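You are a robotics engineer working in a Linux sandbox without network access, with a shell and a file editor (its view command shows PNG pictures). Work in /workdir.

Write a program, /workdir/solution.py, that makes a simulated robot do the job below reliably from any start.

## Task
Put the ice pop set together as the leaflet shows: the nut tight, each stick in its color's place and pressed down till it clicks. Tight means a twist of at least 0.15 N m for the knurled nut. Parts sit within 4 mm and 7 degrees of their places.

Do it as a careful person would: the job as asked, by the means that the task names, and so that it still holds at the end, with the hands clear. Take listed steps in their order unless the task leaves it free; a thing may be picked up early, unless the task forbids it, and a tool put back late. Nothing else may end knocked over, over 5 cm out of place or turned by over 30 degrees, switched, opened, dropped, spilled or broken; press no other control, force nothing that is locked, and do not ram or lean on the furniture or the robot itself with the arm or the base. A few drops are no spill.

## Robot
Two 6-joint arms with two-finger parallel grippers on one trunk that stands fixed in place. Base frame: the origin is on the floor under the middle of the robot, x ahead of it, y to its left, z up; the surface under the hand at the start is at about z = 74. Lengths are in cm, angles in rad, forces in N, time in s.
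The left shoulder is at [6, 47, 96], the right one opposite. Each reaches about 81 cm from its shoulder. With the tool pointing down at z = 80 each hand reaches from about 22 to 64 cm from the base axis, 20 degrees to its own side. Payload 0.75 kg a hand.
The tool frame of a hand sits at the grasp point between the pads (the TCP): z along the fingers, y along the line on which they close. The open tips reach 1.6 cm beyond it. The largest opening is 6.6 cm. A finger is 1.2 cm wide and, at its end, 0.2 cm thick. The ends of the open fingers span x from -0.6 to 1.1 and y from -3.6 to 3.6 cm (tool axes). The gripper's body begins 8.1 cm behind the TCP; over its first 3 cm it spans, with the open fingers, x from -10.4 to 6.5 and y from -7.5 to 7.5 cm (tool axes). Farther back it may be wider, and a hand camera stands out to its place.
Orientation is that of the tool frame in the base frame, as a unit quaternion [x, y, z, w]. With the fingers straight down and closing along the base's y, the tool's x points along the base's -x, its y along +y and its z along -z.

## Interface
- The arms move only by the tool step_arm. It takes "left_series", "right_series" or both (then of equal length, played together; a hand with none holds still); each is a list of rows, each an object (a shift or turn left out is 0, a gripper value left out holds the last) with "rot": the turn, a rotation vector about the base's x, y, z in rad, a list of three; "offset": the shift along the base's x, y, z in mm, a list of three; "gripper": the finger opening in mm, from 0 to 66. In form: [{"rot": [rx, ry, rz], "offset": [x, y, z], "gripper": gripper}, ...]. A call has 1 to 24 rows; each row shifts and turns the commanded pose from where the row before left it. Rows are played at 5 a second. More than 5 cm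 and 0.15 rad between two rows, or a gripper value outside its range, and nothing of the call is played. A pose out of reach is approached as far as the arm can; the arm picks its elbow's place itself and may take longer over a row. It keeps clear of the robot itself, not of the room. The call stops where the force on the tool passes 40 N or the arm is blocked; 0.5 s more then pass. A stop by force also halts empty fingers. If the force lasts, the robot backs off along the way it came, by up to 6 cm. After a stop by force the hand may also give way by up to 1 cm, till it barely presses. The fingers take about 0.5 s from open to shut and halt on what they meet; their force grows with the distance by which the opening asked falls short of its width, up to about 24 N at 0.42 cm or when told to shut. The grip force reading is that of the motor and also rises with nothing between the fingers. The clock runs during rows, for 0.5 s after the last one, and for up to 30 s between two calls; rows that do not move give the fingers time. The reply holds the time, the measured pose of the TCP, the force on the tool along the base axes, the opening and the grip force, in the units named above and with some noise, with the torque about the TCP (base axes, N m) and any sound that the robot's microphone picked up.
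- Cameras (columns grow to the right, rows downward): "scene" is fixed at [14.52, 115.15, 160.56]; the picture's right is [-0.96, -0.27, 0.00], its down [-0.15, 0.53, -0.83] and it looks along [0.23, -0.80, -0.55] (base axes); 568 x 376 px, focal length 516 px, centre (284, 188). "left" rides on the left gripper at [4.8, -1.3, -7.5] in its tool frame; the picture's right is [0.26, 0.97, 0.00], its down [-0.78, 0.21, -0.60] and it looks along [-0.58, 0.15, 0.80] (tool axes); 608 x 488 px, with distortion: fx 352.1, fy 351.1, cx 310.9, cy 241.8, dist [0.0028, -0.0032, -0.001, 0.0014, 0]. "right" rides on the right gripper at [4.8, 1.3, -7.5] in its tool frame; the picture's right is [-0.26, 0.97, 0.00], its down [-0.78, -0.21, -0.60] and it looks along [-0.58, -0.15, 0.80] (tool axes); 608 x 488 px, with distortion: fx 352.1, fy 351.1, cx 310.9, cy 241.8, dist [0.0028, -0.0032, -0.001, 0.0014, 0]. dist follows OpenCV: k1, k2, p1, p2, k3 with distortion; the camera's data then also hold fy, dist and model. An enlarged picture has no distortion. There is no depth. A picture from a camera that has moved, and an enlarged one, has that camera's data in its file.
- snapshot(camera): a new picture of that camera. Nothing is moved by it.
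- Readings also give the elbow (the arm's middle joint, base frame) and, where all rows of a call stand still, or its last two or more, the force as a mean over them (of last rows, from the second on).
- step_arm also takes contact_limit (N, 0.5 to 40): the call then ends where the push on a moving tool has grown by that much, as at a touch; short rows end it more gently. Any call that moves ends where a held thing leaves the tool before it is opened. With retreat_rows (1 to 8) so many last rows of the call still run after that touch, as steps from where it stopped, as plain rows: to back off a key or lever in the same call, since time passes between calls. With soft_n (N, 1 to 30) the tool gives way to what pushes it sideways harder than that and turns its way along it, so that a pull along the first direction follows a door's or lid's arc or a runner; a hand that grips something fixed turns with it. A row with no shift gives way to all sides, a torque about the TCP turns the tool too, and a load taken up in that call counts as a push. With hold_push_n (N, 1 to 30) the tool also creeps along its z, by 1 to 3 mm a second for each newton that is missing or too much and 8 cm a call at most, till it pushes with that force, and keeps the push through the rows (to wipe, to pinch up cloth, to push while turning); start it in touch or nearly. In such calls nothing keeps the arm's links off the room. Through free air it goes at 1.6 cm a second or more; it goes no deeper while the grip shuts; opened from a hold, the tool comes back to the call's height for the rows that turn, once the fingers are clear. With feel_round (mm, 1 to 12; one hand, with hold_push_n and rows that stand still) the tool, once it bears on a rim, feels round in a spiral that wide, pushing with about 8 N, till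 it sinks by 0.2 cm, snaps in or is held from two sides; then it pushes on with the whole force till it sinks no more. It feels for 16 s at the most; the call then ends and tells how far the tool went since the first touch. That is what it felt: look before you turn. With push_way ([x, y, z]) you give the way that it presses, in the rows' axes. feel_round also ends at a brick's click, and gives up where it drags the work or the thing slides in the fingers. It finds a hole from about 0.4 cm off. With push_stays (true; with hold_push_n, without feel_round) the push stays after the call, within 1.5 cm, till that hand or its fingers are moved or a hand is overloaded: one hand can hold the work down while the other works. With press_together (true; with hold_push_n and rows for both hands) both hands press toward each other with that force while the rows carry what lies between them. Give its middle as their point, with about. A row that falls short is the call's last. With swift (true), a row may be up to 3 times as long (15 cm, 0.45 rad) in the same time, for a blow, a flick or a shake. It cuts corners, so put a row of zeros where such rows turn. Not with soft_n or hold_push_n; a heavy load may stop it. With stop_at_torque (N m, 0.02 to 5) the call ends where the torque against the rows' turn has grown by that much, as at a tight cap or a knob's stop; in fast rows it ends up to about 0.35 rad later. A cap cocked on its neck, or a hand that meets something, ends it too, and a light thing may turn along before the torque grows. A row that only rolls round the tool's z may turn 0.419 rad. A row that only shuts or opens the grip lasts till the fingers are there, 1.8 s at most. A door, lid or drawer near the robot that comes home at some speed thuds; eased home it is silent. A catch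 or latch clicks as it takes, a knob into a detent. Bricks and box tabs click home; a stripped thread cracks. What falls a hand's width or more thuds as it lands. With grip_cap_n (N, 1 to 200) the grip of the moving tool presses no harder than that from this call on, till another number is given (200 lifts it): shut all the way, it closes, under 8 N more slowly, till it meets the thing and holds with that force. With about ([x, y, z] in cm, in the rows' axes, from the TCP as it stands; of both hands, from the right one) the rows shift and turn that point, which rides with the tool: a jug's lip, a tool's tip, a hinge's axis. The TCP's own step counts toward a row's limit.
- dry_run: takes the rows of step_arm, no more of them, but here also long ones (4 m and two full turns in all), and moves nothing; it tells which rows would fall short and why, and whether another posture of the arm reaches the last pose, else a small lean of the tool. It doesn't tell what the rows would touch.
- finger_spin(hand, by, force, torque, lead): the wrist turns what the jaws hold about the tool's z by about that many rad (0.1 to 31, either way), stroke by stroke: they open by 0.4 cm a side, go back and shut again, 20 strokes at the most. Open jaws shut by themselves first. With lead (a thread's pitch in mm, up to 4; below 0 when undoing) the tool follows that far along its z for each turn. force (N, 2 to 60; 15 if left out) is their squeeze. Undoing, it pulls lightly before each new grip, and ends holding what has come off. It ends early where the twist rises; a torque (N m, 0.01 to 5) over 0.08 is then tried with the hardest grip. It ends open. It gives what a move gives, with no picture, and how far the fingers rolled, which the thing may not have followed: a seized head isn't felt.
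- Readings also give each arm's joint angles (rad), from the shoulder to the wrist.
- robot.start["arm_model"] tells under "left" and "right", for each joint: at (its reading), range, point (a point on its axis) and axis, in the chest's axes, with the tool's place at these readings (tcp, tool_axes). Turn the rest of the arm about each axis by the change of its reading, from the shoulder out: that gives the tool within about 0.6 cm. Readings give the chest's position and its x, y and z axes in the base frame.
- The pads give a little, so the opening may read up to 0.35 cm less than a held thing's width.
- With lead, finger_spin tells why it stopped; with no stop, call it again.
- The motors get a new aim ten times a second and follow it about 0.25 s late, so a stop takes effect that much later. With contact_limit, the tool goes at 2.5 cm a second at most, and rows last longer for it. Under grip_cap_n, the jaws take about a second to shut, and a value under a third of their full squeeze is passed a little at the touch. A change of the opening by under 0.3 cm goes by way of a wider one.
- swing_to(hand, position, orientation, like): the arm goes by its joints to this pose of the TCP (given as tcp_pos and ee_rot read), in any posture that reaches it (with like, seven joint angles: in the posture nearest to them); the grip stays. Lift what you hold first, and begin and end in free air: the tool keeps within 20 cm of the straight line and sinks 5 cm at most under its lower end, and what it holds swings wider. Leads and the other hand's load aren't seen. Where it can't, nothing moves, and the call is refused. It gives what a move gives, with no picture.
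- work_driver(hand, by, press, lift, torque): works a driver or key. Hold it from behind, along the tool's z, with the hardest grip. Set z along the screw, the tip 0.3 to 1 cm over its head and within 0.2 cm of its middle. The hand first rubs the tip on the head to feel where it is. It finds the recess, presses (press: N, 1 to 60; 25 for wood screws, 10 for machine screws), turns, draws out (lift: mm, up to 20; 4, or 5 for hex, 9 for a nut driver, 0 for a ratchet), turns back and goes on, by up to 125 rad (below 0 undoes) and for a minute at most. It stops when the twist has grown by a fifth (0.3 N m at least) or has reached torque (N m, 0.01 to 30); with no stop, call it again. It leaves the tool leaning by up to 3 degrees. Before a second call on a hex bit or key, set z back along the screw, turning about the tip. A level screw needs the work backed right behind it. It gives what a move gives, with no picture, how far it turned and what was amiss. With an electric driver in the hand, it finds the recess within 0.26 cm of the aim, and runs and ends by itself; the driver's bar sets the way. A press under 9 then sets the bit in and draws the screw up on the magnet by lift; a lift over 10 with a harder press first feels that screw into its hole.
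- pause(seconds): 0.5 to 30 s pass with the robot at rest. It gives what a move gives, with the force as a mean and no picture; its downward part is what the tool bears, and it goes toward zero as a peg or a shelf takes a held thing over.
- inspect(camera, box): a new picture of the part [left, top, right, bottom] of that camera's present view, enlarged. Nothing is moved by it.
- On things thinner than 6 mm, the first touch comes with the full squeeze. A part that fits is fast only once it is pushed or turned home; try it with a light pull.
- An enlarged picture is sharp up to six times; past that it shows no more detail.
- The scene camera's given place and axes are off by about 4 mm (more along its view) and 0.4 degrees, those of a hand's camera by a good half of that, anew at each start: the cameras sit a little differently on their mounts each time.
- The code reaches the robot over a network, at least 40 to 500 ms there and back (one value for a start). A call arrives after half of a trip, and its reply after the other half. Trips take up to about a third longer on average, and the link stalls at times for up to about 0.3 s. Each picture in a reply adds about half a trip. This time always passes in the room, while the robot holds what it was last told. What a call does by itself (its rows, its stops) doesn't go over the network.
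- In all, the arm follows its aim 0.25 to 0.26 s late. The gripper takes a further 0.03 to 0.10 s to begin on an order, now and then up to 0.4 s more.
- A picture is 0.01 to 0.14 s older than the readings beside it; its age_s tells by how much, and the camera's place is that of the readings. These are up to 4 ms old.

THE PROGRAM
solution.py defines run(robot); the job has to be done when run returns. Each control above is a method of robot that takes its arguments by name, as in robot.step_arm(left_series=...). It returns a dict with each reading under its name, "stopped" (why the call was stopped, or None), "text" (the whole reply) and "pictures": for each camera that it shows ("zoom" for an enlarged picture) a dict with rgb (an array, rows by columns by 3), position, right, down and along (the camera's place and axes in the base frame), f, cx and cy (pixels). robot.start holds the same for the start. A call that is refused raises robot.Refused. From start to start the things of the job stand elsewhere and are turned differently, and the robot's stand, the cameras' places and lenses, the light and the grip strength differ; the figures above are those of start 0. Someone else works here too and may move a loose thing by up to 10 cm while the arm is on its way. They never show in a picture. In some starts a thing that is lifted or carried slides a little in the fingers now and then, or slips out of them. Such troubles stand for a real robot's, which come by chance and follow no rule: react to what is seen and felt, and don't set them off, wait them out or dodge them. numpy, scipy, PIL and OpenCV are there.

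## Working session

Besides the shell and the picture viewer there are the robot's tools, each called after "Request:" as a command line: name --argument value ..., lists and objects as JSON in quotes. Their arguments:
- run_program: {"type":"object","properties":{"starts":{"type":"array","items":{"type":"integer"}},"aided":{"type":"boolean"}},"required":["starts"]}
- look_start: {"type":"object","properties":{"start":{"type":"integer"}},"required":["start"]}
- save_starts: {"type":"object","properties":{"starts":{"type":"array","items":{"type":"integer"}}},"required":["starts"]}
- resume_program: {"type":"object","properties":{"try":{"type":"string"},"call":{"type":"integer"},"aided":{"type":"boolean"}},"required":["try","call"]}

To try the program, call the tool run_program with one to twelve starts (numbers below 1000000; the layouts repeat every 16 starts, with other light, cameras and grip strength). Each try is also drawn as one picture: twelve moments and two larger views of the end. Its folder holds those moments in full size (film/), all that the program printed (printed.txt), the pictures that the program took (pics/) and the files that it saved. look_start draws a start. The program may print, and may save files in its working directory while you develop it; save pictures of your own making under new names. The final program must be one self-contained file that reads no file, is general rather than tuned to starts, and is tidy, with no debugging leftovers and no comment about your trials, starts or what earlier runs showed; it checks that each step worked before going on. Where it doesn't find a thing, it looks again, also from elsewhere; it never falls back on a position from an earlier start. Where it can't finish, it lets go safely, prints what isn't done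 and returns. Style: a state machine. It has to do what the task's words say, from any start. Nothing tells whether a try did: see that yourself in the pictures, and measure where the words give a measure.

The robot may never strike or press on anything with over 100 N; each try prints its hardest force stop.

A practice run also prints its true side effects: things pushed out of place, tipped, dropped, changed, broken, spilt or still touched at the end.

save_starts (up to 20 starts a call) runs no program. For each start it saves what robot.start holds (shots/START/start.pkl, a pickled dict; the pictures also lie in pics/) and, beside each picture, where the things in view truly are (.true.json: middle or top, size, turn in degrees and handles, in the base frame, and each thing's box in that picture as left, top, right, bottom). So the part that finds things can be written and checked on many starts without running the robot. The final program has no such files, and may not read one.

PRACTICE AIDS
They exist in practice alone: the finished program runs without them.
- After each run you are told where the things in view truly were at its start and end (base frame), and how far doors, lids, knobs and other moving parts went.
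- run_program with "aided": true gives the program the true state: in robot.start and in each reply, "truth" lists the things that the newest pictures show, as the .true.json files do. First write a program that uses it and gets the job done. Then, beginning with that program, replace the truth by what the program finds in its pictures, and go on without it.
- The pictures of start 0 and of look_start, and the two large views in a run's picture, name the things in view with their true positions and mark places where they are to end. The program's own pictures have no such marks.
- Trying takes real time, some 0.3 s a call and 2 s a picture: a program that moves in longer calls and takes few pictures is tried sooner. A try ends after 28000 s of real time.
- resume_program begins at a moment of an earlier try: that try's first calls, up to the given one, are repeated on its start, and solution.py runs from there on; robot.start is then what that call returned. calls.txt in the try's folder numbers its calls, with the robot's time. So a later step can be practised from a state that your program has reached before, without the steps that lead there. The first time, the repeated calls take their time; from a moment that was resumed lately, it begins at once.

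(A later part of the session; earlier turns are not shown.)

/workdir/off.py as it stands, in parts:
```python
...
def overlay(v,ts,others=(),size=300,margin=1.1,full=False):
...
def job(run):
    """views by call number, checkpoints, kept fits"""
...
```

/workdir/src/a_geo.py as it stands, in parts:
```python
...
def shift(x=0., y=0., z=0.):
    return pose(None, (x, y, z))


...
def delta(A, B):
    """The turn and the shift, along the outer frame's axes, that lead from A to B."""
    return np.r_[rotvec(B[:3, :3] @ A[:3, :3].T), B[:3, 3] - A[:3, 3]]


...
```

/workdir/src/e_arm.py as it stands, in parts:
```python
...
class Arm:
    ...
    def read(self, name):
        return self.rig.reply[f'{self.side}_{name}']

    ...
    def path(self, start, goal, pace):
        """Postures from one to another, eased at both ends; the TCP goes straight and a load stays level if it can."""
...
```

```bash
cd /workdir && cat src/k_grasp.py; sed -n 90,106p src/m_job.py; cat exp/rec.py exp/main.py off.py ed.py
```

```text
# ---------------------------------------------------------------- choosing grasps and places

STANDOFF, LEVEL_TILT = 5., 100 * DEG
EASY_SPAN, LIFTING_SPAN = 38., 65.
Grasp = collections.namedtuple('Grasp', 'tool width opening cost part')
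Choice = collections.namedtuple('Choice', 'cost thing arm grasp way_in way_out place')
NO_CHOICE = Choice(np.inf, *[None] * 6)


def pinches(part, centre, closing, approach, angles, depth, width, cost=0., spare=(2.2, 1.)):
    """Grasps in a thing's frame: the tips pass the centre by depth, and the approach swings about the closing line."""
    for angle, sign in itertools.product(angles, (1, -1)):
        y, z = sign * closing, rot(closing * angle * DEG) @ approach
        tool = pose(np.c_[np.cross(y, z), y, z], centre + z * (depth - FINGER_TIP))
        for k, extra in enumerate(spare):
            yield Grasp(tool, width, min(width + extra, WIDEST), cost + .3 * k, part)


@functools.cache
def grasps_of(shape):
    def swing(least, most, step=15):
        return sorted({sign * angle for angle in range(least, most + 1, step) for sign in (1, -1)})

    around = [rot(EZ * angle * DEG) @ EX for angle in range(0, 180, 15)]
    if shape is STAND:
        sets = [pinches('post', EZ * 5.5, y, -EZ, swing(30, 60), 1.5, 1.6, spare=[3.]) for y in around]
    elif shape is FRAME:
        sets = [pinches('middle', EZ * .25, EY, -EZ, swing(0, 40, 10), depth, 4.4, cost, [1.6])
                for depth, cost in ((1.1, 0), (.6, .5), (.12, 1))]
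        sets += [pinches('tab', (x, 0, 1.6), EX, -EZ, swing(0, 60), .8, .44, 2.5) for x in (-10.97, 10.97)]
    elif shape is NUT:
        sets = [pinches('top', EZ, y, -EZ, [0], .55, 2.3) for y in around]
        sets += [pinches('side', EZ * z, y, -EZ, swing(15, 60), depth, 2.3, cost) for y in around
                 for z, depth, cost in ((1., .5, 0), (1.2, .3, 1.5))]
        sets += [pinches('side', EZ * .7, y, -EZ, swing(120, 150), .5, 2.3, 1.) for y in around]
    elif shape is MOLD:
        sets = [pinches('neck', EZ * 7.75, y, -EZ, swing(0, 60, 10), 1., width, cost)
                for y, width, cost in ((EY, 2.5, 0), (EX, 4.5, .4))]
        sets += [pinches('body', EZ * 4., y, -EZ, swing(75, 135), .7, width, 1.) for y, width in ((EY, 2.3), (EX, 4.3))]
    else:
        sets = [pinches('blade', EZ * z, y, EZ, swing(0, 135), depth, width, (1.1 - depth) + (-3.2 - z) / 3)
                for y, width in ((EY, .3), (EX, 1.06)) for z in (-3.2, -4.3) for depth in (1.1, .6)]
        sets += [pinches('handle', EZ * 2.6, y, -EZ, swing(0, 135), depth, width, (1.5 - depth) / 2 + cost)
                 for y, width, cost in ((EY, 1.16, 0), (EX, 1.94, .2)) for depth in (1.5, .8, .4)]
        sets += [pinches('cap', side * EX + EZ * .17, EY, -side * EX, swing(0, 45), .9, 3.2, .8) for side in (1, -1)]
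        sets += [pinches('rim', side * axis * edge + EZ * z, EZ, -side * axis, swing(0, 60), depth, width, cost, [2.])
                 for axis, edge, z, depth, width, cost in ((EX, 1.8, -.06, .4, .83, .8), (EY, 1.35, .1, .25, .35, 2.))
                 for side in (1, -1)]

    def fits(grasp):
        points, wanted = hand_points(round(grasp.width + .3, 1))
        return (shape.distance(apply(grasp.tool, points), hollow=shape is FRAME) - wanted / 3).min() > -.02

    return [grasp for grasp in itertools.chain(*sets) if fits(grasp)]


@functools.cache
def skew_grasps_of(shape):
    """Grasps that meet a thing a little askew, for where it cannot be taken squarely."""
    skews = np.array(list(itertools.product((-20, -10, 0, 10, 20), (-5, 0, 5), (-15, 0, 15)))) * DEG
    turns = [(shift(z=1) @ turn(skew) @ shift(z=-1), 6 * norm(skew[::2])) for skew in skews]
    return [grasp._replace(tool=grasp.tool @ T, cost=grasp.cost + cost)
            for grasp in grasps_of(shape) if grasp.opening > grasp.width + 1.5 or shape is NUT for T, cost in turns]


@functools.cache
def grasps_by(shape, part):
    return [grasp for grasp in grasps_of(shape) if grasp.part == part]


def rests_of(shape):
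    """The ways to leave a thing on the table with its middle over the origin, and their costs."""
    ways = {MOLD: [(0, 0, 0), (84, 90, 5), (83, 0, 5)], NUT: [(0, 0, 0)] + [(90, roll, 5) for roll in range(0, 180, 15)],
            STICK: [(105, 90, 0), (115, 0, 0), (77, 90, .7), (68, 0, .7)]}.get(shape, [(0, 0, 0)])
    for (tilt, roll, cost), flip in itertools.product(ways, (0, 180)):
        if tilt or not flip:
            T = pose(rot(EY * tilt * DEG) @ rot(EZ * (roll + flip) * DEG)) @ pose(None, -shape.middle)
            yield shift(z=TABLE - apply(T, shape.point)[:, 2].min()) @ T, cost


def both_ways(T):
    return T, T @ turn(EZ * np.pi)


def tilt_of(T):
    return angle_between(T[:3, 2], -EZ)


def effort(arm, T, steepest=72 * DEG):
    """What a tool pose costs an arm: least with the fingers down and every joint well within its range."""
    q = arm.link.inverse(T) if tilt_of(T) < steepest else None
    slack = arm.link.slack(q)
    if slack <= LEAST_SLACK:
        return np.inf
    return (.8 * tilt_of(T) ** 2 + .02 * q[5] ** 2 + .1 * q[3] ** 2
            + 10 * max(.3 - slack, 0) ** 2 + 600 * max(.08 - slack, 0) ** 2)


def approach(T, way):
    """Poses along the way in to a grasp, from the last to the first."""
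    return [pose(None, step) @ T for step in (way * 0, way * .2, way * .5, way, way + EZ * 4)]


def span(arm, points):
    return norm((points - arm.link.shoulder)[..., :2], axis=-1)


class Planner:
    """Chooses how to take a thing so that the next step can be done with that grasp."""

    def __init__(self, rig, room):
        self.rig, self.room = rig, room

    def take(self, thing, arms, grasps, sequel, limit=9., ignored=()):
        """The cheapest of these grasps; sequel(arm, grasp, limit) gives the cost and the place of what follows it."""
        others, best = self.room.but(thing, *ignored), NO_CHOICE
        ranked = [(grasp.cost + effort(arm, thing.pose @ grasp.tool), arm, grasp) for arm in arms for grasp in grasps
                  if thing.pose[2, :3] @ grasp.tool[:3, 2] < 0 and span(arm, thing.pose[:3, 3]) < 85]
        ways = self.ways_out(thing, others)
        for cost, arm, grasp in sorted(ranked, key=lambda entry: entry[0]):
            if cost >= limit:
                break
            T = thing.pose @ grasp.tool
            danger, way_in = self.way_in(thing, arm, grasp, others)
            cost += danger
            for way_cost, way_out in ways:
                if cost + way_cost >= limit:
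                    break
                poses = [pose(None, way_out * t) @ T for t in (.3, .6, 1)]
                if arm.reaches(poses[-1], slack=LEAST_SLACK) and risk(self.room.hand_gap(poses, grasp.width, others)) < danger + 1:
                    extra, place = sequel(arm, grasp, limit - cost - way_cost)
                    if cost + way_cost + extra < limit:
                        limit = cost + way_cost + extra
                        best = Choice(limit, thing, arm, grasp, way_in, way_out, place)
                    break
        return best

    def way_in(self, thing, arm, grasp, others):
        """The risk of a grasp and where the hand comes from: along its fingers, or more from above."""
        T, best = thing.pose @ grasp.tool, (np.inf, None)
        least = risk(self.room.hand_gap([T], grasp.opening, others))
        for steep in (0., .5, 1.):
            way = unit(EZ * steep - T[:3, 2] * (1 - steep)) * STANDOFF
            if least + steep / 2 < best[0] and arm.reaches(pose(None, way) @ T, slack=LEAST_SLACK):
                points, wanted = swept(approach(T, way), grasp.opening)
                if (thing.shape.distance(apply(inv(thing.pose), points), thing.shape is FRAME) - wanted / 2).min() > 0:
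                    cost = steep / 2 + risk(self.room.hand_gap(approach(T, way), grasp.opening, others))
                    best = min(best, (cost, way), key=lambda entry: entry[0])
        return best

    def ways_out(self, thing, others):
        """Shifts that free a thing so that it can then rise, the safest first."""
        cloud = apply(thing.pose, thing.shape.cloud)
        rise = 6.5 if thing.shape is STICK and thing.pose[2, 2] > .8 else 3.5
        ways = [(0., EZ * rise)] + [(cost, rot(EZ * angle) @ [out, 0, up]) for angle in np.arange(12) * np.pi / 6
                                    for cost, out, up in ((.3, 1.5, rise), (.5, 3.5, 2.5), (.8, 6., .8))]
        rated = []
        for cost, way in ways:
            path = [way * t for t in (.25, .5, .75, 1)] + [way + EZ * z for z in (1., 2, 3, 4.5, 6, 8)]
            gap = self.room.distances(np.vstack([cloud + step for step in path]), others).min()
            rated.append((cost + 4 * min(max(.1 - gap, 0), .6), way))
        return sorted(rated, key=lambda entry: entry[0])

    def haul(self, thing, arm, farthest):
        """The shift along the table that brings a heavy thing this near to the shoulder and meets the least."""
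        if span(arm, thing.middle) < farthest:
            return np.zeros(3)
        cloud, others = apply(thing.pose, thing.shape.cloud), self.room.but(thing)
        ways = [rot(EZ * angle) @ EX * length for angle in np.arange(24) * np.pi / 12 for length in np.arange(1., 16)]

        def cost(way):
            passed = np.vstack([cloud + way * t for t in (.5, 1)])
            return (.1 * norm(way) + 9 * (not self.room.look_up(self.room.bare, cloud + way).all()) + sum(
                max(.3 - self.room.distances(passed, [other]).min(), 0) * other.shape.radius / 6 for other in others))
        return min((way for way in ways if farthest - 1.1 < span(arm, thing.middle + way) < farthest), key=cost, default=np.zeros(3))

    def into(self, thing, places, rise):
        """A sequel: the thing is lowered into one of these places from that height."""
        def sequel(arm, grasp, limit):
            best = (np.inf, None)
            for place in itertools.chain(*map(both_ways, places)):
                T = place @ grasp.tool
                cost = 2 * effort(arm, T, 55 * DEG)
                if cost < min(limit, best[0]) and arm.reaches(shift(z=rise) @ T):
                    cost += risk(self.room.hand_gap([T, shift(z=2) @ T], grasp.width + 1, self.room.but(thing)))
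                    best = min(best, (cost, place), key=lambda entry: entry[0])
            return best
        return sequel

    def next_effort(self, thing, place):
        """What it will cost to take a thing from this place in the way that its step needs."""
        arm = self.rig.right if thing.shape is STICK else self.rig.left
        part = {MOLD: 'neck', NUT: 'top', STICK: 'blade', FRAME: 'middle'}[thing.shape]
        grasps = [grasp for grasp in grasps_by(thing.shape, part) if grasp.cost in (0, .4)
                  and (thing.shape is STICK or tilt_of(grasp.tool) < 45 * DEG)]
        return min(effort(arm, place @ grasp.tool) + risk(self.room.hand_gap([place @ grasp.tool], grasp.opening, self.room.but(thing)))
                   for grasp in sorted(grasps, key=lambda grasp: place[2, :3] @ grasp.tool[:3, 2])[:4])

    def onto_table(self, thing, shunned=None):
        """A sequel: the thing is put down on a free spot that is handy for its next step and away from some points."""
        shape, room = thing.shape, self.room.elbow_room(thing)
        spots = self.room.cells[::3, ::3][room[::3, ::3] > shape.half[:2].min() + .5]
        spots = np.c_[spots, np.zeros(len(spots))]
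        reach = span(self.rig.right if shape is STICK else self.rig.left, spots)
        if shape is STAND:
            wishes = ((reach - EASY_SPAN) / 5) ** 2
        else:
            wishes = ((np.maximum(np.abs(reach - 43) - 9, 0) / 3) ** 2 + .01 * norm((spots - thing.middle)[:, :2], axis=1)
                      + .02 * np.maximum(self.room.front + 14 - spots[:, 0], 0) ** 2)
        if shunned is not None:
            wishes[spatial.cKDTree(shunned[:, :2]).query(spots[:, :2])[0] < shape.radius + 3] = np.inf
        options = []
        for (rest, cost), yaw in itertools.product(rests_of(shape), np.arange(24) * np.pi / 12):
            T = turn(EZ * yaw) @ rest
            outline = apply(T, np.vstack([np.vstack(shape.corners)[::3], shape.cloud[::2]]))
            spare = self.room.look_up(room, spots[:, None] + outline).min(1)
            options.append((T, np.where(spare > 1, cost + wishes + .12 * np.maximum(5 - spare, 0) ** 2, np.inf)))

        def sequel(arm, grasp, limit):
            ranked, best = [], (np.inf, None)
            for T, costs in options:
                tool = T @ grasp.tool
                if tilt_of(tool) < 72 * DEG:
                    stretch = norm(spots + apply(tool, -EZ * arm.link.hand) - arm.link.shoulder, axis=1)
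                    costs = np.where(stretch < arm.link.upper + arm.link.fore - 2.5, costs, np.inf)
                    ranked += [(costs[k], pose(None, spots[k]) @ T) for k in np.argsort(costs)[:30:6] if costs[k] < limit]
            for cost, place in sorted(ranked, key=lambda entry: entry[0]):
                T = place @ grasp.tool
                if cost >= limit:
                    break
                cost += effort(arm, T)
                if cost < limit and arm.reaches(shift(z=3) @ T, T @ shift(z=-STANDOFF)):
                    poses = [T, shift(z=3) @ T, shift(z=7) @ T, T @ shift(z=-STANDOFF)]
                    cost += risk(self.room.hand_gap(poses, grasp.opening, self.room.but(thing)))
                    cost += self.next_effort(thing, place) if cost < limit and shape is not STAND else 0
                    if cost < limit:
                        limit, best = cost, (cost, place)
            return best
        return sequel

    def hand_over(self, arm, grasp, limit):
        """A sequel: where in the air the right hand holds a stick for the left to take it by the handle."""
        best, left = (np.inf, None), self.rig.left
        takings = [(cost, taking) for cost, taking in takings_beside(grasp) if cost < limit]
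        for (near, taking), bearing, slope, roll in itertools.product(
                takings, (70, 100, 130, 160), (25, 50, 75, 100), range(0, 360, 30)):
            for height in (15, 21):
                place = pose(rot(EZ * bearing * DEG) @ rot(EY * slope * DEG) @ rot(EZ * roll * DEG),
                             (self.room.front + 14, -2, TABLE + height))
                given, taken = place @ grasp.tool, place @ taking.tool
                if given[1, 2] < -.1 or taken[1, 2] > .1:
                    break
                cost = near + (effort(arm, given, LEVEL_TILT) + effort(left, taken, LEVEL_TILT)) / 3 + (height - 15) / 30
                if cost < limit and arm.reaches(given @ shift(z=-STANDOFF)) and left.reaches(taken @ shift(z=-7)):
                    poses = [T @ shift(z=-back) for T in (given, taken) for back in (0, 6)]
                    if self.room.hand_gap(poses, taking.opening, self.room.but(arm.held)) > 1:
                        limit, best = cost, (cost, (place, taking))
        return best


def takings_beside(grasp):
    """The two ways to take a stick by its handle, each with the risk of meeting the hand that holds it."""
    giver, wanted = hand_points(round(grasp.width + 2, 1))
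    taker, wants = hand_points(round(BY_HANDLE.opening, 1))
    for flip in both_ways(np.eye(4)):
        apart = spatial.distance.cdist(apply(grasp.tool, giver), apply(flip @ BY_HANDLE.tool, taker))
        yield risk((apart - wanted[:, None] - wants).min() - .8), BY_HANDLE._replace(tool=flip @ BY_HANDLE.tool)


BY_TOP = next(pinches('top', EZ, EY, -EZ, [0], .55, 2.3, spare=[1.2]))
BY_HANDLE = next(pinches('handle', EZ * 2.6, EY, -EZ, [0], 1.5, 1.16))


                    return True
        return False

    def make_handy(self, things):
        if not self.shift_aside(things):
            raise Trouble(f'no way to take the {things[0].name}' if things else 'a part has not been found')

    # ------------------------------------------------ states

    def survey_views(self):
        views = []
        for arm in self.rig.arms:
            for T in survey_poses(arm) + [around_shoulder(arm, -.6, 45, 28, .2, .2)]:
                arm.move(T, pace=4.8)
                views.append(arm.look())
            arm.move(parking(arm))
        return views
import pickle, time, re, zlib
class Rec:
    """practice-only recorder"""
    def __init__(s,robot):
        s._r=robot; s.start=robot.start; s.Refused=robot.Refused; s.log=[('start',{},s.pack(robot.start))]; s.f=open('trace.txt','w'); s.t0=time.time()
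    def pack(s,r):
        r=dict(r); r['pictures']={c:{**p,'rgb':cv2.imencode('.png',p['rgb'])[1]} for c,p in r.get('pictures',{}).items()}; return r
    def note(s,*a):
        with np.printoptions(precision=2,suppress=True,linewidth=200): print(f'[{len(s.log)-1}]',*[('%.2f'%x if isinstance(x,float) else x) for x in a],file=s.f,flush=True)
    def __getattr__(s,n):
        def f(**k):
            try: r=getattr(s._r,n)(**k)
            except s.Refused as e: s.note(n,'REFUSED',e); raise
            s.log.append((n,k,s.pack(r)))
            ex=[l for l in r['text'].split('\n') if not re.match(r'clock|(left|right)_(tcp|ee|ft|mom|grip|fing|joint|elb|mean)|chest|taken|(left|right) joints allow|[\d.]+ times',l)]
            if ex: s.note(n,'>>',' | '.join(ex))
            return r
        return f
    def save(s): s.note('real',time.time()-s.t0,'cpu',time.process_time()); pickle.dump(s.log,open('log.pkl','wb'))
import os, traceback
REC=None; KEPT=[]; POINTS={}; COUNT=[0]
def NOTE(*a,keep=None):
    REC.note(*[x for x in a if x is not None])
    if keep: KEPT.append((len(REC.log)-1,a[0],[(t.name,t.pose.copy(),t.colour) for t in keep]))
def CHECKPOINT(J,state):
    COUNT[0]+=1
    NOTE('STATE',state.name,'clock',float(J.rig.reply['clock']),'cpu',time.process_time())
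    if J.room:
        POINTS[len(REC.log)-1]=dict(state=state.name,start={k:v for k,v in J.rig.reply.items() if k!='pictures'},errors=[a.errors for a in J.rig.arms],gray=[a.gray for a in J.rig.arms],
            things=[(t.name,t.pose.copy(),t.colour) for t in J.room.things],room={k:v for k,v in J.room.__dict__.items() if k not in('things','dbg')},tight=J.tight,clicked=set(J.clicked))
    if COUNT[0]>LIMIT or state.name==STOP: raise SystemError('limit')
def run(robot):
    global REC
    REC=Rec(robot); state=State.CALIBRATE; P=None
    if robot.start['clock']>1:
        P=pickle.load(open(f'/workdir/runs/{RESUME[0]}/points.pkl','rb'))[0][RESUME[1]]
        REC.start={**P['start'],**robot.start,'arm_model':P['start']['arm_model']}; REC.log[0][2]['arm_model']=P['start']['arm_model']
    J=Job(REC)
    if P:
        SH={'stand':STAND,'frame':FRAME,'mold':MOLD,'stick':STICK,'nut':NUT,'mold board':MOLD_BOARD,'stick board':STICK_BOARD}
        for a,e,g in zip(J.rig.arms,P['errors'],P['gray']): a.adopt(e); a.gray=g; a.find_aim()
        R=J.room=Room.__new__(Room); R.__dict__.update(P['room']); R.things=[Thing(n,SH[n],T,c) for n,T,c in P['things']]
        J.planner,J.hands,J.tight,J.clicked,state=Planner(J.rig,R),Hands(J.rig,R),P['tight'],P['clicked'],State[P['state']]
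    try: J.run(state)
    except SystemError: print('stopped by the harness')
    except Exception: print(traceback.format_exc()[-700:]); NOTE(traceback.format_exc())
    finally: REC.save(); pickle.dump((POINTS,KEPT),open('points.pkl','wb'))
from ld import *
import time,json,os,sys
exec(''.join(open(f).read() for f in sorted(glob.glob('src/*.py'))))
ZO={'ice pop stand':4.35,'slotted frame':1.25,'ice pop mold':4.4,'knurled nut':.85,'mold drying board':1.5,'stick drying board':3.25}
def survey(run,cal=True):
    L=load(run)
    class R: start=L[0][2]
    g=Rig(R); V=[]; truth={}
    for n,k,r in L:
        g.reply.update(r)
        for t in r.get('truth',[]): truth[(t['name'],tuple(np.round(t['centre'][:2])))]=t
        if n=='snapshot' and k['camera']!='scene':
            a=getattr(g,k['camera']); V.append(View(pic(r),a))
    f=f'v/cal_{run}.pkl'
    if cal and os.path.exists(f):
        e,g.points=pickle.load(open(f,'rb'))
        for a,x in zip(g.arms,e): a.adopt(x)
        for v in V: v.mask_fingers()
    return g,V,list(truth.values())

def CHECKPOINT(*a): pass
def NOTE(*a,keep=None):
    if os.environ.get('V'): print('     ',*[('%.2f'%x if isinstance(x,float) else x) for x in a])
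SH={'stand':STAND,'frame':FRAME,'mold':MOLD,'stick':STICK,'nut':NUT,'mold board':MOLD_BOARD,'stick board':STICK_BOARD}
def things(run): return [Thing(n,SH[n],T,c) for n,T,c in pickle.load(open(f'v/things_{run}.pkl','rb'))]
def overlay(v,ts,others=(),size=300,margin=1.1,full=False):
    c=v.project(ts[0].middle); r=ts[0].shape.radius*v.f/norm(v.pose[:3,3]-ts[0].middle)*margin; sc=size/2/r
    if full: sc=full; c=np.zeros(2); r=0
    im=cv2.warpAffine(v.rgb[:,:,::-1],np.array([[sc,0,-(c[0]-r)*sc],[0,sc,-(c[1]-r)*sc]]),tuple((v.size*sc).astype(int)) if full else (size,size),flags=cv2.INTER_CUBIC)
    for t in ts:
        e=Edges(v,t,.3,[o for o in list(others)+list(ts) if o is not t])
        if len(e.points):
            for u,l in zip(v.project(apply(t.pose,e.points)),e.match(t.pose,.07)[1]): cv2.circle(im,tuple(np.round((u-c+r)*sc*8).astype(int)),8,(0,int(255*min(1,l*1.5)),int(255*min(1,2-2*l))),-1,cv2.LINE_AA,3)
    return im
def job(run):
    """views by call number, checkpoints, kept fits"""
    L=load(run); P,K=pickle.load(open(f'runs/{run}/points.pkl','rb'))
    class R: start=L[0][2]
    p=P[min(P)]; R.start={**p['start'],**R.start}
    g=Rig(R); V={}
    for a,e,gr in zip(g.arms,p['errors'],p['gray']): a.adopt(e); a.gray=gr
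    class Lazy(dict):
        def __missing__(s,i):
            g.reply.update(S[i]); return View(pic(L[i][2]),getattr(g,L[i][1]['camera']))
    S={}
    for i,(n,k,r) in enumerate(L):
        g.reply.update(r)
        if n=='snapshot' and k['camera']!='scene': S[i]=dict(g.reply)
    V=Lazy(); V.calls=list(S); g.log=L
    return g,V,P,[(i,w,[Thing(n,SH[n],T,c) for n,T,c in ts]) for i,w,ts in K]
import sys
def sub(f,a,b,n=1):
    s=open(f).read()
    assert s.count(a)>=1,(f,a)
    assert n==0 or s.count(a)==n,(f,a,s.count(a))
    open(f,'w').write(s.replace(a,b))
def between(f,a,b,new):
    s=open(f).read(); i=s.index(a); j=s.index(b,i+1) if b else len(s)
    open(f,'w').write(s[:i]+new+s[j:])
```

```bash
cd /workdir && grep -v "^\[[0-9]*\] found" runs/016_start0/trace.txt | cut -c1-190 | head -120
```

```text
[0] STATE CALIBRATE clock 0.00 cpu 0.58
[84] STATE STAND clock 170.60 cpu 67.33
[84] seize stand [52.71  3.8  78.4 ] left post 1.60 tilt 30.06 then 30.00 cost 1.73 [0.  0.  3.5]
[87] locate stand 0.75 78.30 [ 0.02  0.07  0.   -0.01 -0.01 -0.01]
[92] grip stand post 1.60 1.52 [-0.03 -0.04  0.1 ] [ 0.03 -0.14 -0.01] [ 0.01  0.3   0.12 -0.02  0.03  0.02]
[92] haul [0. 0. 0.] 63.57
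[94] load stand 0.75 44.13 [-0.6   1.56 -0.45  0.32  0.12 -0.11] 1.52
[101] lower 0.80 [-0.1   0.52  0.4  -0.24  0.14  0.07]
[102] put stand [44. 65. 74.] 0.16
[109] again stand 0.72 [ 0.03 -0.07  0.26 -0.46 -0.21  0.08]
[109] STATE STAND clock 256.30 cpu 68.46
[109] STATE FRAME clock 256.30 cpu 68.46
[113] locate stand 0.74 149.82 [ 0.03 -0.01 -0.08 -0.    0.06 -0.  ]
[113] seize frame [61.47 29.14 77.18] left middle 4.40 tilt 9.99 then 10.00 cost 0.33 [0.  0.  3.5]
[116] locate frame 0.84 84.78 [-0.06  0.05 -0.05 -0.01  0.02  0.03]
[124] grip frame middle 4.40 4.34 [-0.08 -0.11  0.08] [ 0.03  0.05 -0.08] [-0.07 -0.04  0.22 -0.07 -0.14  0.08]
[126] load frame 0.74 54.46 [-0.35 -0.15 -0.05 -0.05  0.   -0.08] 4.34
[129] load frame 0.74 54.35 [0.16 0.26 0.16 0.02 0.06 0.05] 4.34
[134] lower 2.10 [ 0.2  -0.32 -0.21  0.07  0.06 -0.05]
[135] frame down [ 0.06  0.02  0.28  0.05 -0.04  0.08]
[138] locate frame 0.76 81.50 [ 0.05 -0.02  0.26  0.01  0.    0.  ]
[138] STATE FRAME clock 313.20 cpu 69.26
[138] STATE NUT clock 313.20 cpu 69.26
[138] seize nut [ 38.57 -17.81  74.89] right side 2.30 tilt 15.00 then 15.00 cost 5.42 [0.  0.  3.5]
[140] locate nut 0.69 9.38 [-0.01  0.   -6.27  0.02 -0.05 -0.  ]
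[144] grip nut side 2.30 2.29 [-0.02  0.08  0.04] [0.03 0.08 0.01] [-0.25  0.18  0.   -0.13 -0.05 -0.07]
[146] load nut 0.65 6.51 [-0.    0.01 -0.    0.11 -0.    0.07] 2.29
[150] lower 0.80 [-0.16  0.07  0.08  0.   -0.01  0.22]
[151] put nut [38.    3.5  73.92] 0.07
[158] again nut 0.79 [ 0.77 -0.31 -5.23 -0.07  0.04  0.14]
[158] STATE NUT clock 363.80 cpu 74.16
[158] seize nut [37.93  3.54 74.91] left top 2.30 tilt 0.00 then 0.09 cost 0.04 [0.  0.  3.5]
[162] locate nut 0.71 11.19 [ 0.01  0.01 -0.39 -0.04  0.02 -0.01]
[168] grip nut top 2.30 2.26 [ 0.01 -0.02  0.15] [ 0.18 -0.06  0.19] [ 0.83  0.73  0.08 -0.3   0.06 -0.14]
[170] load nut 0.64 6.67 [ 0.    0.   -0.   -0.06  0.03  0.13] 2.26
[173] load nut 0.59 6.84 [-0.   -0.01  0.   -0.09 -0.02  0.11] 2.25
[173] locate frame 0.70 74.39 [-0.05 -0.06  0.06  0.02  0.01  0.01]
[176] lower 1.60 [-0.13  0.27  0.01  0.05  0.04  0.08]
[177] nut down [-0.22 -0.7   0.6  -0.05 -0.02  0.48] [0.8, 0.1, 5.3]
[178] nut started [-0.01 -0.15  0.26] [0.6, 1.6, 3.0] 0.02
[180] STATE SCREW clock 417.40 cpu 74.61
[183] locate frame 0.70 59.21 [ 0.04  0.01 -0.49  0.12 -0.03  0.04]
[186] take nut [ 0.06 -0.02  0.05]
[189] stroke True 2.69 [ 0.08 -0.02  1.85] [-8.1, -4.6, 8.8] 0.02
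[193] locate frame 0.73 40.62 [-0.   -0.03 -0.1  -0.01  0.   -0.04]
[193] take nut [ 0.01 -0.06  0.09]
[196] stroke True 2.69 [0.08 0.07 1.84] [-6.9, -2.7, 7.8] 0.01
[200] locate frame 0.73 41.77 [-0.02  0.04 -0.35  0.01  0.04 -0.01]
[200] take nut [-0.05 -0.01  0.08]
[203] stroke True 2.70 [0.1  0.09 1.79] [-2.4, -0.7, 7.6] 0.03
[207] locate frame 0.73 40.35 [-0.01  0.03  0.22 -0.07 -0.03  0.  ]
[209] take nut [0.02 0.04 0.12]
[212] stroke True 2.69 [0.16 0.06 1.84] [-5.8, -2.6, 4.5] 0.03
[216] locate frame 0.75 40.02 [-0.04  0.02 -0.61 -0.02 -0.03  0.01]
[220] take nut [ 0.04 -0.04  0.06]
[223] stroke True 2.68 [0.01 0.13 1.87] [2.8, 1.3, -0.6] 0.06
[227] locate frame 0.74 41.62 [-0.01  0.04  0.87 -0.26  0.15 -0.01]
[230] take nut [-0.07  0.    0.02]
[233] step_arm >> stopped in row 14 (left hand): the torque grew by the amount asked; the commanded pose is now the measured one
[233] stroke False 2.37 [0.06 0.05 1.76] [-1.0, -1.1, 0.1] -0.18
[235] STATE TIGHTEN clock 526.50 cpu 75.11
[236] locate frame 0.74 68.57 [ 0.07  0.05 -0.03  0.07 -0.03  0.01]
[236] nut height 0.73 [-0.01  0.   -0.04]
[241] locate frame 0.74 64.91 [ 0.03 -0.04 -0.11 -0.01 -0.01 -0.  ]
[242] take nut [ 0.05 -0.   -0.02]
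[252] tighten [0.   0.21 0.16 0.21 0.12 0.28 0.34 0.34 0.39] [-7.8, -5.1, 22.0]
[256] STATE MOLDS clock 559.70 cpu 75.34
[256] seize mold [40.37 11.28 78.4 ] left neck 2.50 tilt 0.30 then 0.08 cost 0.04 [0.  0.  3.5]
[258] locate mold 0.76 38.93 [-0.09 -0.05 -0.02  0.   -0.01  0.01]
[262] grip mold neck 2.50 2.49 [ 0.04 -0.03  0.17] [-0.01 -0.   -0.09] [-0.09 -0.09  0.36 -0.    0.02  0.01]
[264] load mold 0.58 29.20 [ 0.25 -0.14  0.08 -0.02 -0.   -0.05] 2.49
[267] load mold 0.64 28.59 [-0.13  0.23  0.04  0.02 -0.01  0.04] 2.49
[267] locate frame 0.74 40.32 [ 0.04 -0.06  0.22 -0.03 -0.03 -0.  ]
[268] lower 7.00 [ 0.34 -0.25 -0.01 -0.04  0.15 -0.09]
[269] lower 2.00 [ 0.01 -0.13 -0.28 -0.08 -0.01 -0.09]
[270] mold down [ 0.01 -0.06 -0.18  0.08 -0.04  0.11]
[273] locate mold 0.62 37.45 [-0.01  0.03  0.22  0.02 -0.07 -0.01]
[273] STATE MOLDS clock 595.40 cpu 76.19
[273] seize mold [58.59 45.12 78.4 ] left neck 2.50 tilt 0.02 then 0.12 cost 0.05 [0.  0.  3.5]
[275] locate mold 0.77 39.00 [-0.02  0.04 -0.21 -0.03  0.01  0.01]
[280] grip mold neck 2.50 2.50 [ 0.04 -0.12 -0.04] [ 0.01 -0.03 -0.18] [-0.03 -0.02  0.03 -0.03  0.14  0.07]
[282] load mold 0.62 28.39 [ 0.9   0.44 -0.12 -0.04 -0.13 -0.08] 2.50
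[284] load mold 0.62 29.42 [-0.15  0.28 -0.01  0.1   0.08  0.11] 2.50
[284] locate frame 0.79 29.82 [-0.03  0.04 -0.53 -0.03  0.03  0.02]
[285] lower 7.00 [ 0.15 -0.31 -0.18 -0.01  0.01 -0.13]
[290] lower 2.00 [ 0.19 -0.09 -0.16 -0.06 -0.08 -0.06]
[291] mold down [ 0.23 -0.26  0.29  0.09  0.19  0.24]
[294] locate mold 0.65 37.48 [ 0.01 -0.02  0.67  0.07  0.12 -0.01]
[294] STATE MOLDS clock 634.40 cpu 76.92
[294] seize mold [38.56 36.5  78.38] left neck 2.50 tilt 0.21 then 0.09 cost 0.07 [0.  0.  3.5]
[296] locate mold 0.81 38.58 [ 0.07 -0.17 -0.19  0.05  0.04  0.01]
[299] grip mold neck 2.50 2.48 [-0.06  0.1  -0.1 ] [-0.08  0.09 -0.03] [-0.01  0.25  0.03  0.03 -0.14 -0.05]
[301] load mold 0.62 28.55 [-0.38  0.14 -0.04  0.01 -0.01 -0.01] 2.48
[303] load mold 0.65 29.79 [-0.28 -0.22  0.06 -0.05  0.14  0.39] 2.48
[303] locate frame 0.74 49.37 [ 0.01 -0.04  0.3  -0.01 -0.02 -0.02]
[305] lower 7.00 [-0.02 -0.18  0.27  0.01 -0.08  0.05]
[307] lower 2.00 [0.12 0.24 0.12 0.02 0.03 0.08]
[308] mold down [-0.33 -0.07  0.07  0.1  -0.   -0.06]
[311] locate mold 0.62 37.07 [ 0.03 -0.05 -0.3   0.11  0.   -0.01]
[311] STATE MOLDS clock 668.50 cpu 77.56
[311] seize mold [45.87 46.66 78.41] left neck 2.50 tilt 0.17 then 0.11 cost 0.09 [0.  0.  3.5]
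[314] locate mold 0.78 38.14 [ 0.05 -0.01 -0.01 -0.01  0.02  0.03]
[318] grip mold neck 2.50 2.49 [-0.09 -0.02 -0.06] [ 0.02 -0.11 -0.03] [ 0.05  0.03  0.21 -0.03  0.11 -0.01]
[320] load mold 0.59 28.57 [ 0.09  0.03  0.18  0.04 -0.04 -0.07] 2.49
[323] load mold 0.56 28.76 [ 0.01  0.29 -0.92 -0.    0.04  0.06] 2.49
[323] locate frame 0.67 61.54 [-0.12  0.04 -0.1   0.03  0.06 -0.03]
[325] lower 7.00 [-0.25 -0.01  0.05 -0.01 -0.02  0.06]
[326] lower 2.00 [-0.23  0.   -0.02 -0.    0.    0.06]
[327] mold down [ 0.25 -0.11 -0.    0.09  0.05  0.03]
[330] locate mold 0.64 36.99 [ 0.02 -0.01 -0.44  0.05 -0.04  0.01]
[330] STATE MOLDS clock 708.10 cpu 78.17
[330] seize mold [37.95 22.94 78.38] left neck 2.50 tilt 0.20 then 0.02 cost 0.35 [0.  0.  3.5]
[332] locate mold 0.79 38.94 [ 0.09 -0.05 -0.03  0.04  0.05  0.01]
[336] grip mold neck 2.50 2.52 [0.05 0.03 0.12] [ 0.09  0.09 -0.06] [-0.21  0.21  0.09 -0.12 -0.03 -0.03]
[338] load mold 0.60 29.18 [ 0.26  0.03  0.13  0.07  0.01 -0.01] 2.52
[341] load mold 0.66 29.14 [-0.17  0.16  0.13 -0.    0.03 -0.07] 2.52
[341] locate frame 0.78 36.92 [ 0.07  0.09 -0.21  0.01 -0.08  0.05]
[342] lower 7.00 [ 0.13  0.18 -0.37 -0.13  0.09 -0.11]
[343] lower 2.00 [-0.19  0.1  -0.36  0.02 -0.03 -0.14]
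[344] mold down [ 0.19 -0.1   0.25  0.03 -0.03  0.03]
```

```bash
cd /workdir && for s in 0 2 4 5 7 8 12 13; do echo == $s; grep -B4 -A2 "nut down" runs/016_start$s/trace.txt | cut -c1-150 | head -8; done; free -m; df -h /workdir | tail -1
```

```text
== 0
[170] load nut 0.64 6.67 [ 0.    0.   -0.   -0.06  0.03  0.13] 2.26
[173] load nut 0.59 6.84 [-0.   -0.01  0.   -0.09 -0.02  0.11] 2.25
[173] locate frame 0.70 74.39 [-0.05 -0.06  0.06  0.02  0.01  0.01]
[176] lower 1.60 [-0.13  0.27  0.01  0.05  0.04  0.08]
[177] nut down [-0.22 -0.7   0.6  -0.05 -0.02  0.48] [0.8, 0.1, 5.3]
[178] nut started [-0.01 -0.15  0.26] [0.6, 1.6, 3.0] 0.02
[180] STATE SCREW clock 417.40 cpu 74.61
== 2
[247] load nut 0.66 7.37 [ 0.    0.   -0.   -0.11  0.1   0.  ] 2.32
[250] load nut 0.64 6.87 [ 0.    0.    0.    0.05 -0.08  0.02] 2.32
[250] locate frame 0.72 74.58 [-0.08 -0.03  0.15 -0.    0.05 -0.  ]
[252] lower 1.60 [-0.12  0.04 -0.16 -0.04  0.04  0.02]
[253] nut down [-0.02 -0.31  0.12  0.19 -0.07  0.85] [-0.1, -1.4, 13.2]
[254] nut started [ 0.4  -0.2   0.89] [-1.2, -2.8, 10.2] 0.06
[256] STATE SCREW clock 558.50 cpu 86.63
== 4
[417] load nut 0.67 6.81 [ 0.01  0.01 -0.   -0.14  0.1   0.12] 2.27
[421] load nut 0.67 6.58 [-0.   -0.    0.    0.03 -0.1  -0.  ] 2.27
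[421] locate frame 0.74 73.52 [-0.07 -0.06  0.09  0.04  0.03 -0.  ]
[423] lower 1.60 [ 0.01 -0.29  0.02 -0.03  0.01  0.07]
[424] nut down [ 0.29 -0.4   0.34  0.14  0.11  0.85] [-1.2, -1.9, 14.0]
[425] nut started [ 0.54 -0.12  0.8 ] [1.2, -1.8, 13.7] 0.05
[427] STATE SCREW clock 735.70 cpu 90.94
== 5
[505] load nut 0.69 6.96 [ 0.    0.01 -0.   -0.08  0.03  0.19] 2.29
[508] load nut 0.66 7.06 [ 0.   -0.01  0.    0.08 -0.03 -0.03] 2.29
[508] locate frame 0.43 79.66 [-0.23 -0.09  0.44  0.04 -0.15  0.17]
[512] lower 1.60 [ 0.33 -0.62  0.09  0.04 -0.03  0.02]
[513] nut down [ 0.08  0.05 -0.05 -0.08  0.08  0.43] [-0.8, -1.4, 1.5]
[514] nut started [-0.11  0.02  0.29] [0.6, -1.0, 5.3] 0.06
[516] STATE SCREW clock 899.50 cpu 111.29
== 7
[244] load nut 0.67 6.86 [ 0.    0.01  0.   -0.    0.04  0.13] 2.30
[247] load nut 0.68 6.52 [-0.   -0.    0.    0.06  0.02  0.02] 2.22
[247] locate frame 0.73 67.49 [-0.02 -0.    0.01  0.06  0.05  0.01]
[252] lower 1.60 [ 0.07 -0.17  0.14 -0.04 -0.1   0.02]
[253] nut down [ 0.38 -0.21 -0.3   0.18  0.13  0.82] [0.7, 0.9, 11.4]
[254] nut started [ 0.55 -0.19  0.83] [1.7, -1.1, 13.0] 0.07
[256] STATE SCREW clock 455.90 cpu 93.38
== 8
[366] step_arm >> stops so far: 1, the hardest at 40 N
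[367] step_arm >> stops so far: 1, the hardest at 40 N
[367] lower 1.60 [-0.07  0.12  0.07  0.03 -0.01  0.01]
[368] step_arm >> stops so far: 1, the hardest at 40 N
[368] nut down [ 0.41 -0.58  0.05  0.13  0.13  0.89] [-0.2, 0.6, 11.9]
[369] step_arm >> stops so far: 1, the hardest at 40 N
[369] nut started [ 0.27 -0.01  0.89] [-0.3, -0.3, 7.4] 0.00
== 12
[164] load nut 0.68 6.48 [-0.    0.    0.   -0.08  0.11  0.09] 2.23
[167] load nut 0.66 6.40 [ 0.01  0.01  0.   -0.04 -0.08  0.04] 2.23
[167] locate frame 0.79 67.91 [-0.03  0.05  0.05  0.02 -0.06 -0.  ]
[169] lower 1.60 [ 0.01  0.33 -0.06  0.04 -0.05  0.  ]
[170] nut down [-0.13  0.16  0.12 -0.08  0.06  0.48] [-0.5, -0.4, 3.2]
[171] nut started [-0.02 -0.11  0.34] [0.2, -0.9, 2.2] 0.06
[173] STATE SCREW clock 325.40 cpu 82.69
== 13
[178] load nut 0.69 6.85 [ 0.    0.   -0.   -0.07 -0.02  0.28] 2.30
[181] load nut 0.66 7.12 [ 0.    0.    0.   -0.02  0.04 -0.02] 2.32
[181] locate frame 0.76 72.56 [-0.03 -0.03  0.13  0.03  0.01  0.01]
[184] lower 1.60 [ 0.17 -0.1   0.14 -0.05  0.05  0.05]
[185] nut down [ 0.25 -0.44 -0.31  0.26 -0.13  0.81] [0.0, 0.2, 9.8]
[186] nut started [ 0.3  -0.28  0.64] [-0.4, -0.7, 7.6] 0.01
[188] STATE SCREW clock 380.20 cpu 86.72
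               total        used        free      shared  buff/cache   available
Mem:            3984         293        3763          13         103        3691
Swap:              0           0           0
/dev/vda        252G  4.7G   77G   6% /
```

```bash
cd /workdir && export OMP_NUM_THREADS=1 && cat ld.py && cat > t20.py <<'E'
from off import *
np.set_printoptions(precision=2,suppress=True,linewidth=200)
ims=[]
for s in (0,2,4,5,7,8,12,13):
    run=f'016_start{s}'
    if not os.path.exists(f'runs/{run}/points.pkl'): continue
    g,V,P,K=job(run)
    tr=open(f'runs/{run}/trace.txt').read().splitlines()
    downs=[(int(l[1:l.index(']')]),l) for l in tr if 'frame down' in l]
    for c,l in downs:
        i,_,(fr,)=[k for k in K if k[0]<c and k[1]=='load'][-1]
        j,_,(st,)=[k for k in K if k[0]<c and k[1]=='locate' and k[2][0].name=='stand'][-1]
        v=V[i]
        seen=fit(st,[v],.8,RESTING,[fr])
        wrong=fit(st.at(shift(3,4)@st.pose),[v],.8,RESTING,[fr])
        print(s,i,'%.2f %.1f'%(seen.score,seen.in_view),delta(st.pose,seen.pose)/[DEG,DEG,DEG,1,1,1],'wrong %.2f'%wrong.score,l[l.index('down'):])
        if len(ims)<6: ims.append(overlay(v,[seen,fr],full=.8))
cv2.imwrite('v/a.png',np.vstack([np.hstack(ims[:3]),np.hstack(ims[3:6])]))
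E
python t20.py; grep -m3 -i "body" runs/016_start8/trace.txt | cut -c1-400
```

```text
import pickle,cv2,numpy as np,glob
np.set_printoptions(precision=2,suppress=True,linewidth=170)
def load(run):
    L=pickle.load(open(f'runs/{run}/log.pkl','rb'))
    return L
def img(run,i,c): return cv2.imread(f'runs/{run}/pics/{i:03d}_{c}.png')
def sheet(ims,n,path,sc=1.0):
    ims=list(ims); h=max(i.shape[0] for i in ims); w=max(i.shape[1] for i in ims)
    ims=[cv2.copyMakeBorder(i,0,h-i.shape[0],0,w-i.shape[1],0) for i in ims]
    while len(ims)%n: ims.append(ims[0]*0)
    S=np.vstack([np.hstack(ims[k:k+n]) for k in range(0,len(ims),n)])
    cv2.imwrite(path,cv2.resize(S,None,fx=sc,fy=sc,interpolation=cv2.INTER_AREA if sc<1 else cv2.INTER_CUBIC))
def pic(r,c=None):
    p=r['pictures']; p=dict(p[c] if c else next(iter(p.values()))); p['rgb']=cv2.imdecode(p['rgb'],1); return p
def bgr(r,c=None): return pic(r,c)['rgb'][:,:,::-1].copy()
0 129 0.65 3.1 [-0.   -0.    0.12  0.    0.    0.  ] wrong 0.10 down [ 0.06  0.02  0.28  0.05 -0.04  0.08]
2 208 0.61 3.8 [-0.    0.    0.03 -0.03 -0.   -0.  ] wrong 0.22 down [ 0.22 -0.19 -0.1   0.1   0.04  0.01]
4 129 0.63 3.0 [ 0.    0.   -0.18 -0.03 -0.   -0.  ] wrong 0.17 down [ 0.59 -0.45  0.37  0.24  0.24  0.77]
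4 245 0.66 3.5 [-0.   -0.    0.1   0.01  0.    0.  ] wrong 0.17 down [ 0.71 -1.51 -0.45  0.77  0.15  1.07]
4 362 0.63 3.1 [ 0.    0.   -0.05 -0.01 -0.   -0.  ] wrong 0.09 down [ 0.28 -0.22  0.07 -0.01  0.07 -0.05]
5 250 0.67 3.4 [-0.    0.    0.1  -0.07  0.   -0.  ] wrong 0.10 down [-0.09 -0.16  0.06  0.12  0.05  0.59]
5 361 0.64 3.1 [-0.   -0.    0.14  0.    0.    0.  ] wrong 0.28 down [-0.06 -0.04 -0.48  0.17  0.03  0.41]
5 467 0.64 3.0 [ 0.    0.   -0.58 -0.09  0.   -0.  ] wrong 0.01 down [ 0.14 -0.12  0.28  0.14  0.04  0.46]
7 207 0.61 3.9 [-0.    0.    0.18 -0.07 -0.   -0.  ] wrong 0.10 down [-0.13 -0.02  0.    0.07  0.02 -0.1 ]
12 120 0.67 3.4 [-0.    0.    0.14 -0.   -0.02  0.  ] wrong 0.03 down [ 0.43  0.06 -0.21 -0.09 -0.04 -0.02]
13 138 0.67 3.5 [-0.   -0.    0.04  0.   -0.    0.  ] wrong 0.25 down [-0.1  -0.19  0.25  0.02  0.01 -0.08]
[99] step_arm >> right hand out of reach, approached as far as the arm can: row 19 (row 19: the arm would meet the robot's body; short by 2.0 cm and 0.0 rad)
[100] step_arm >> right hand out of reach, approached as far as the arm can: row 1 (row 1: the arm would meet the robot's body; short by 1.2 cm and 0.017 rad)
[101] step_arm >> right hand out of reach, approached as far as the arm can: row 1 (row 1: the arm would meet the robot's body; short by 3.1 cm and 0.017 rad)
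```

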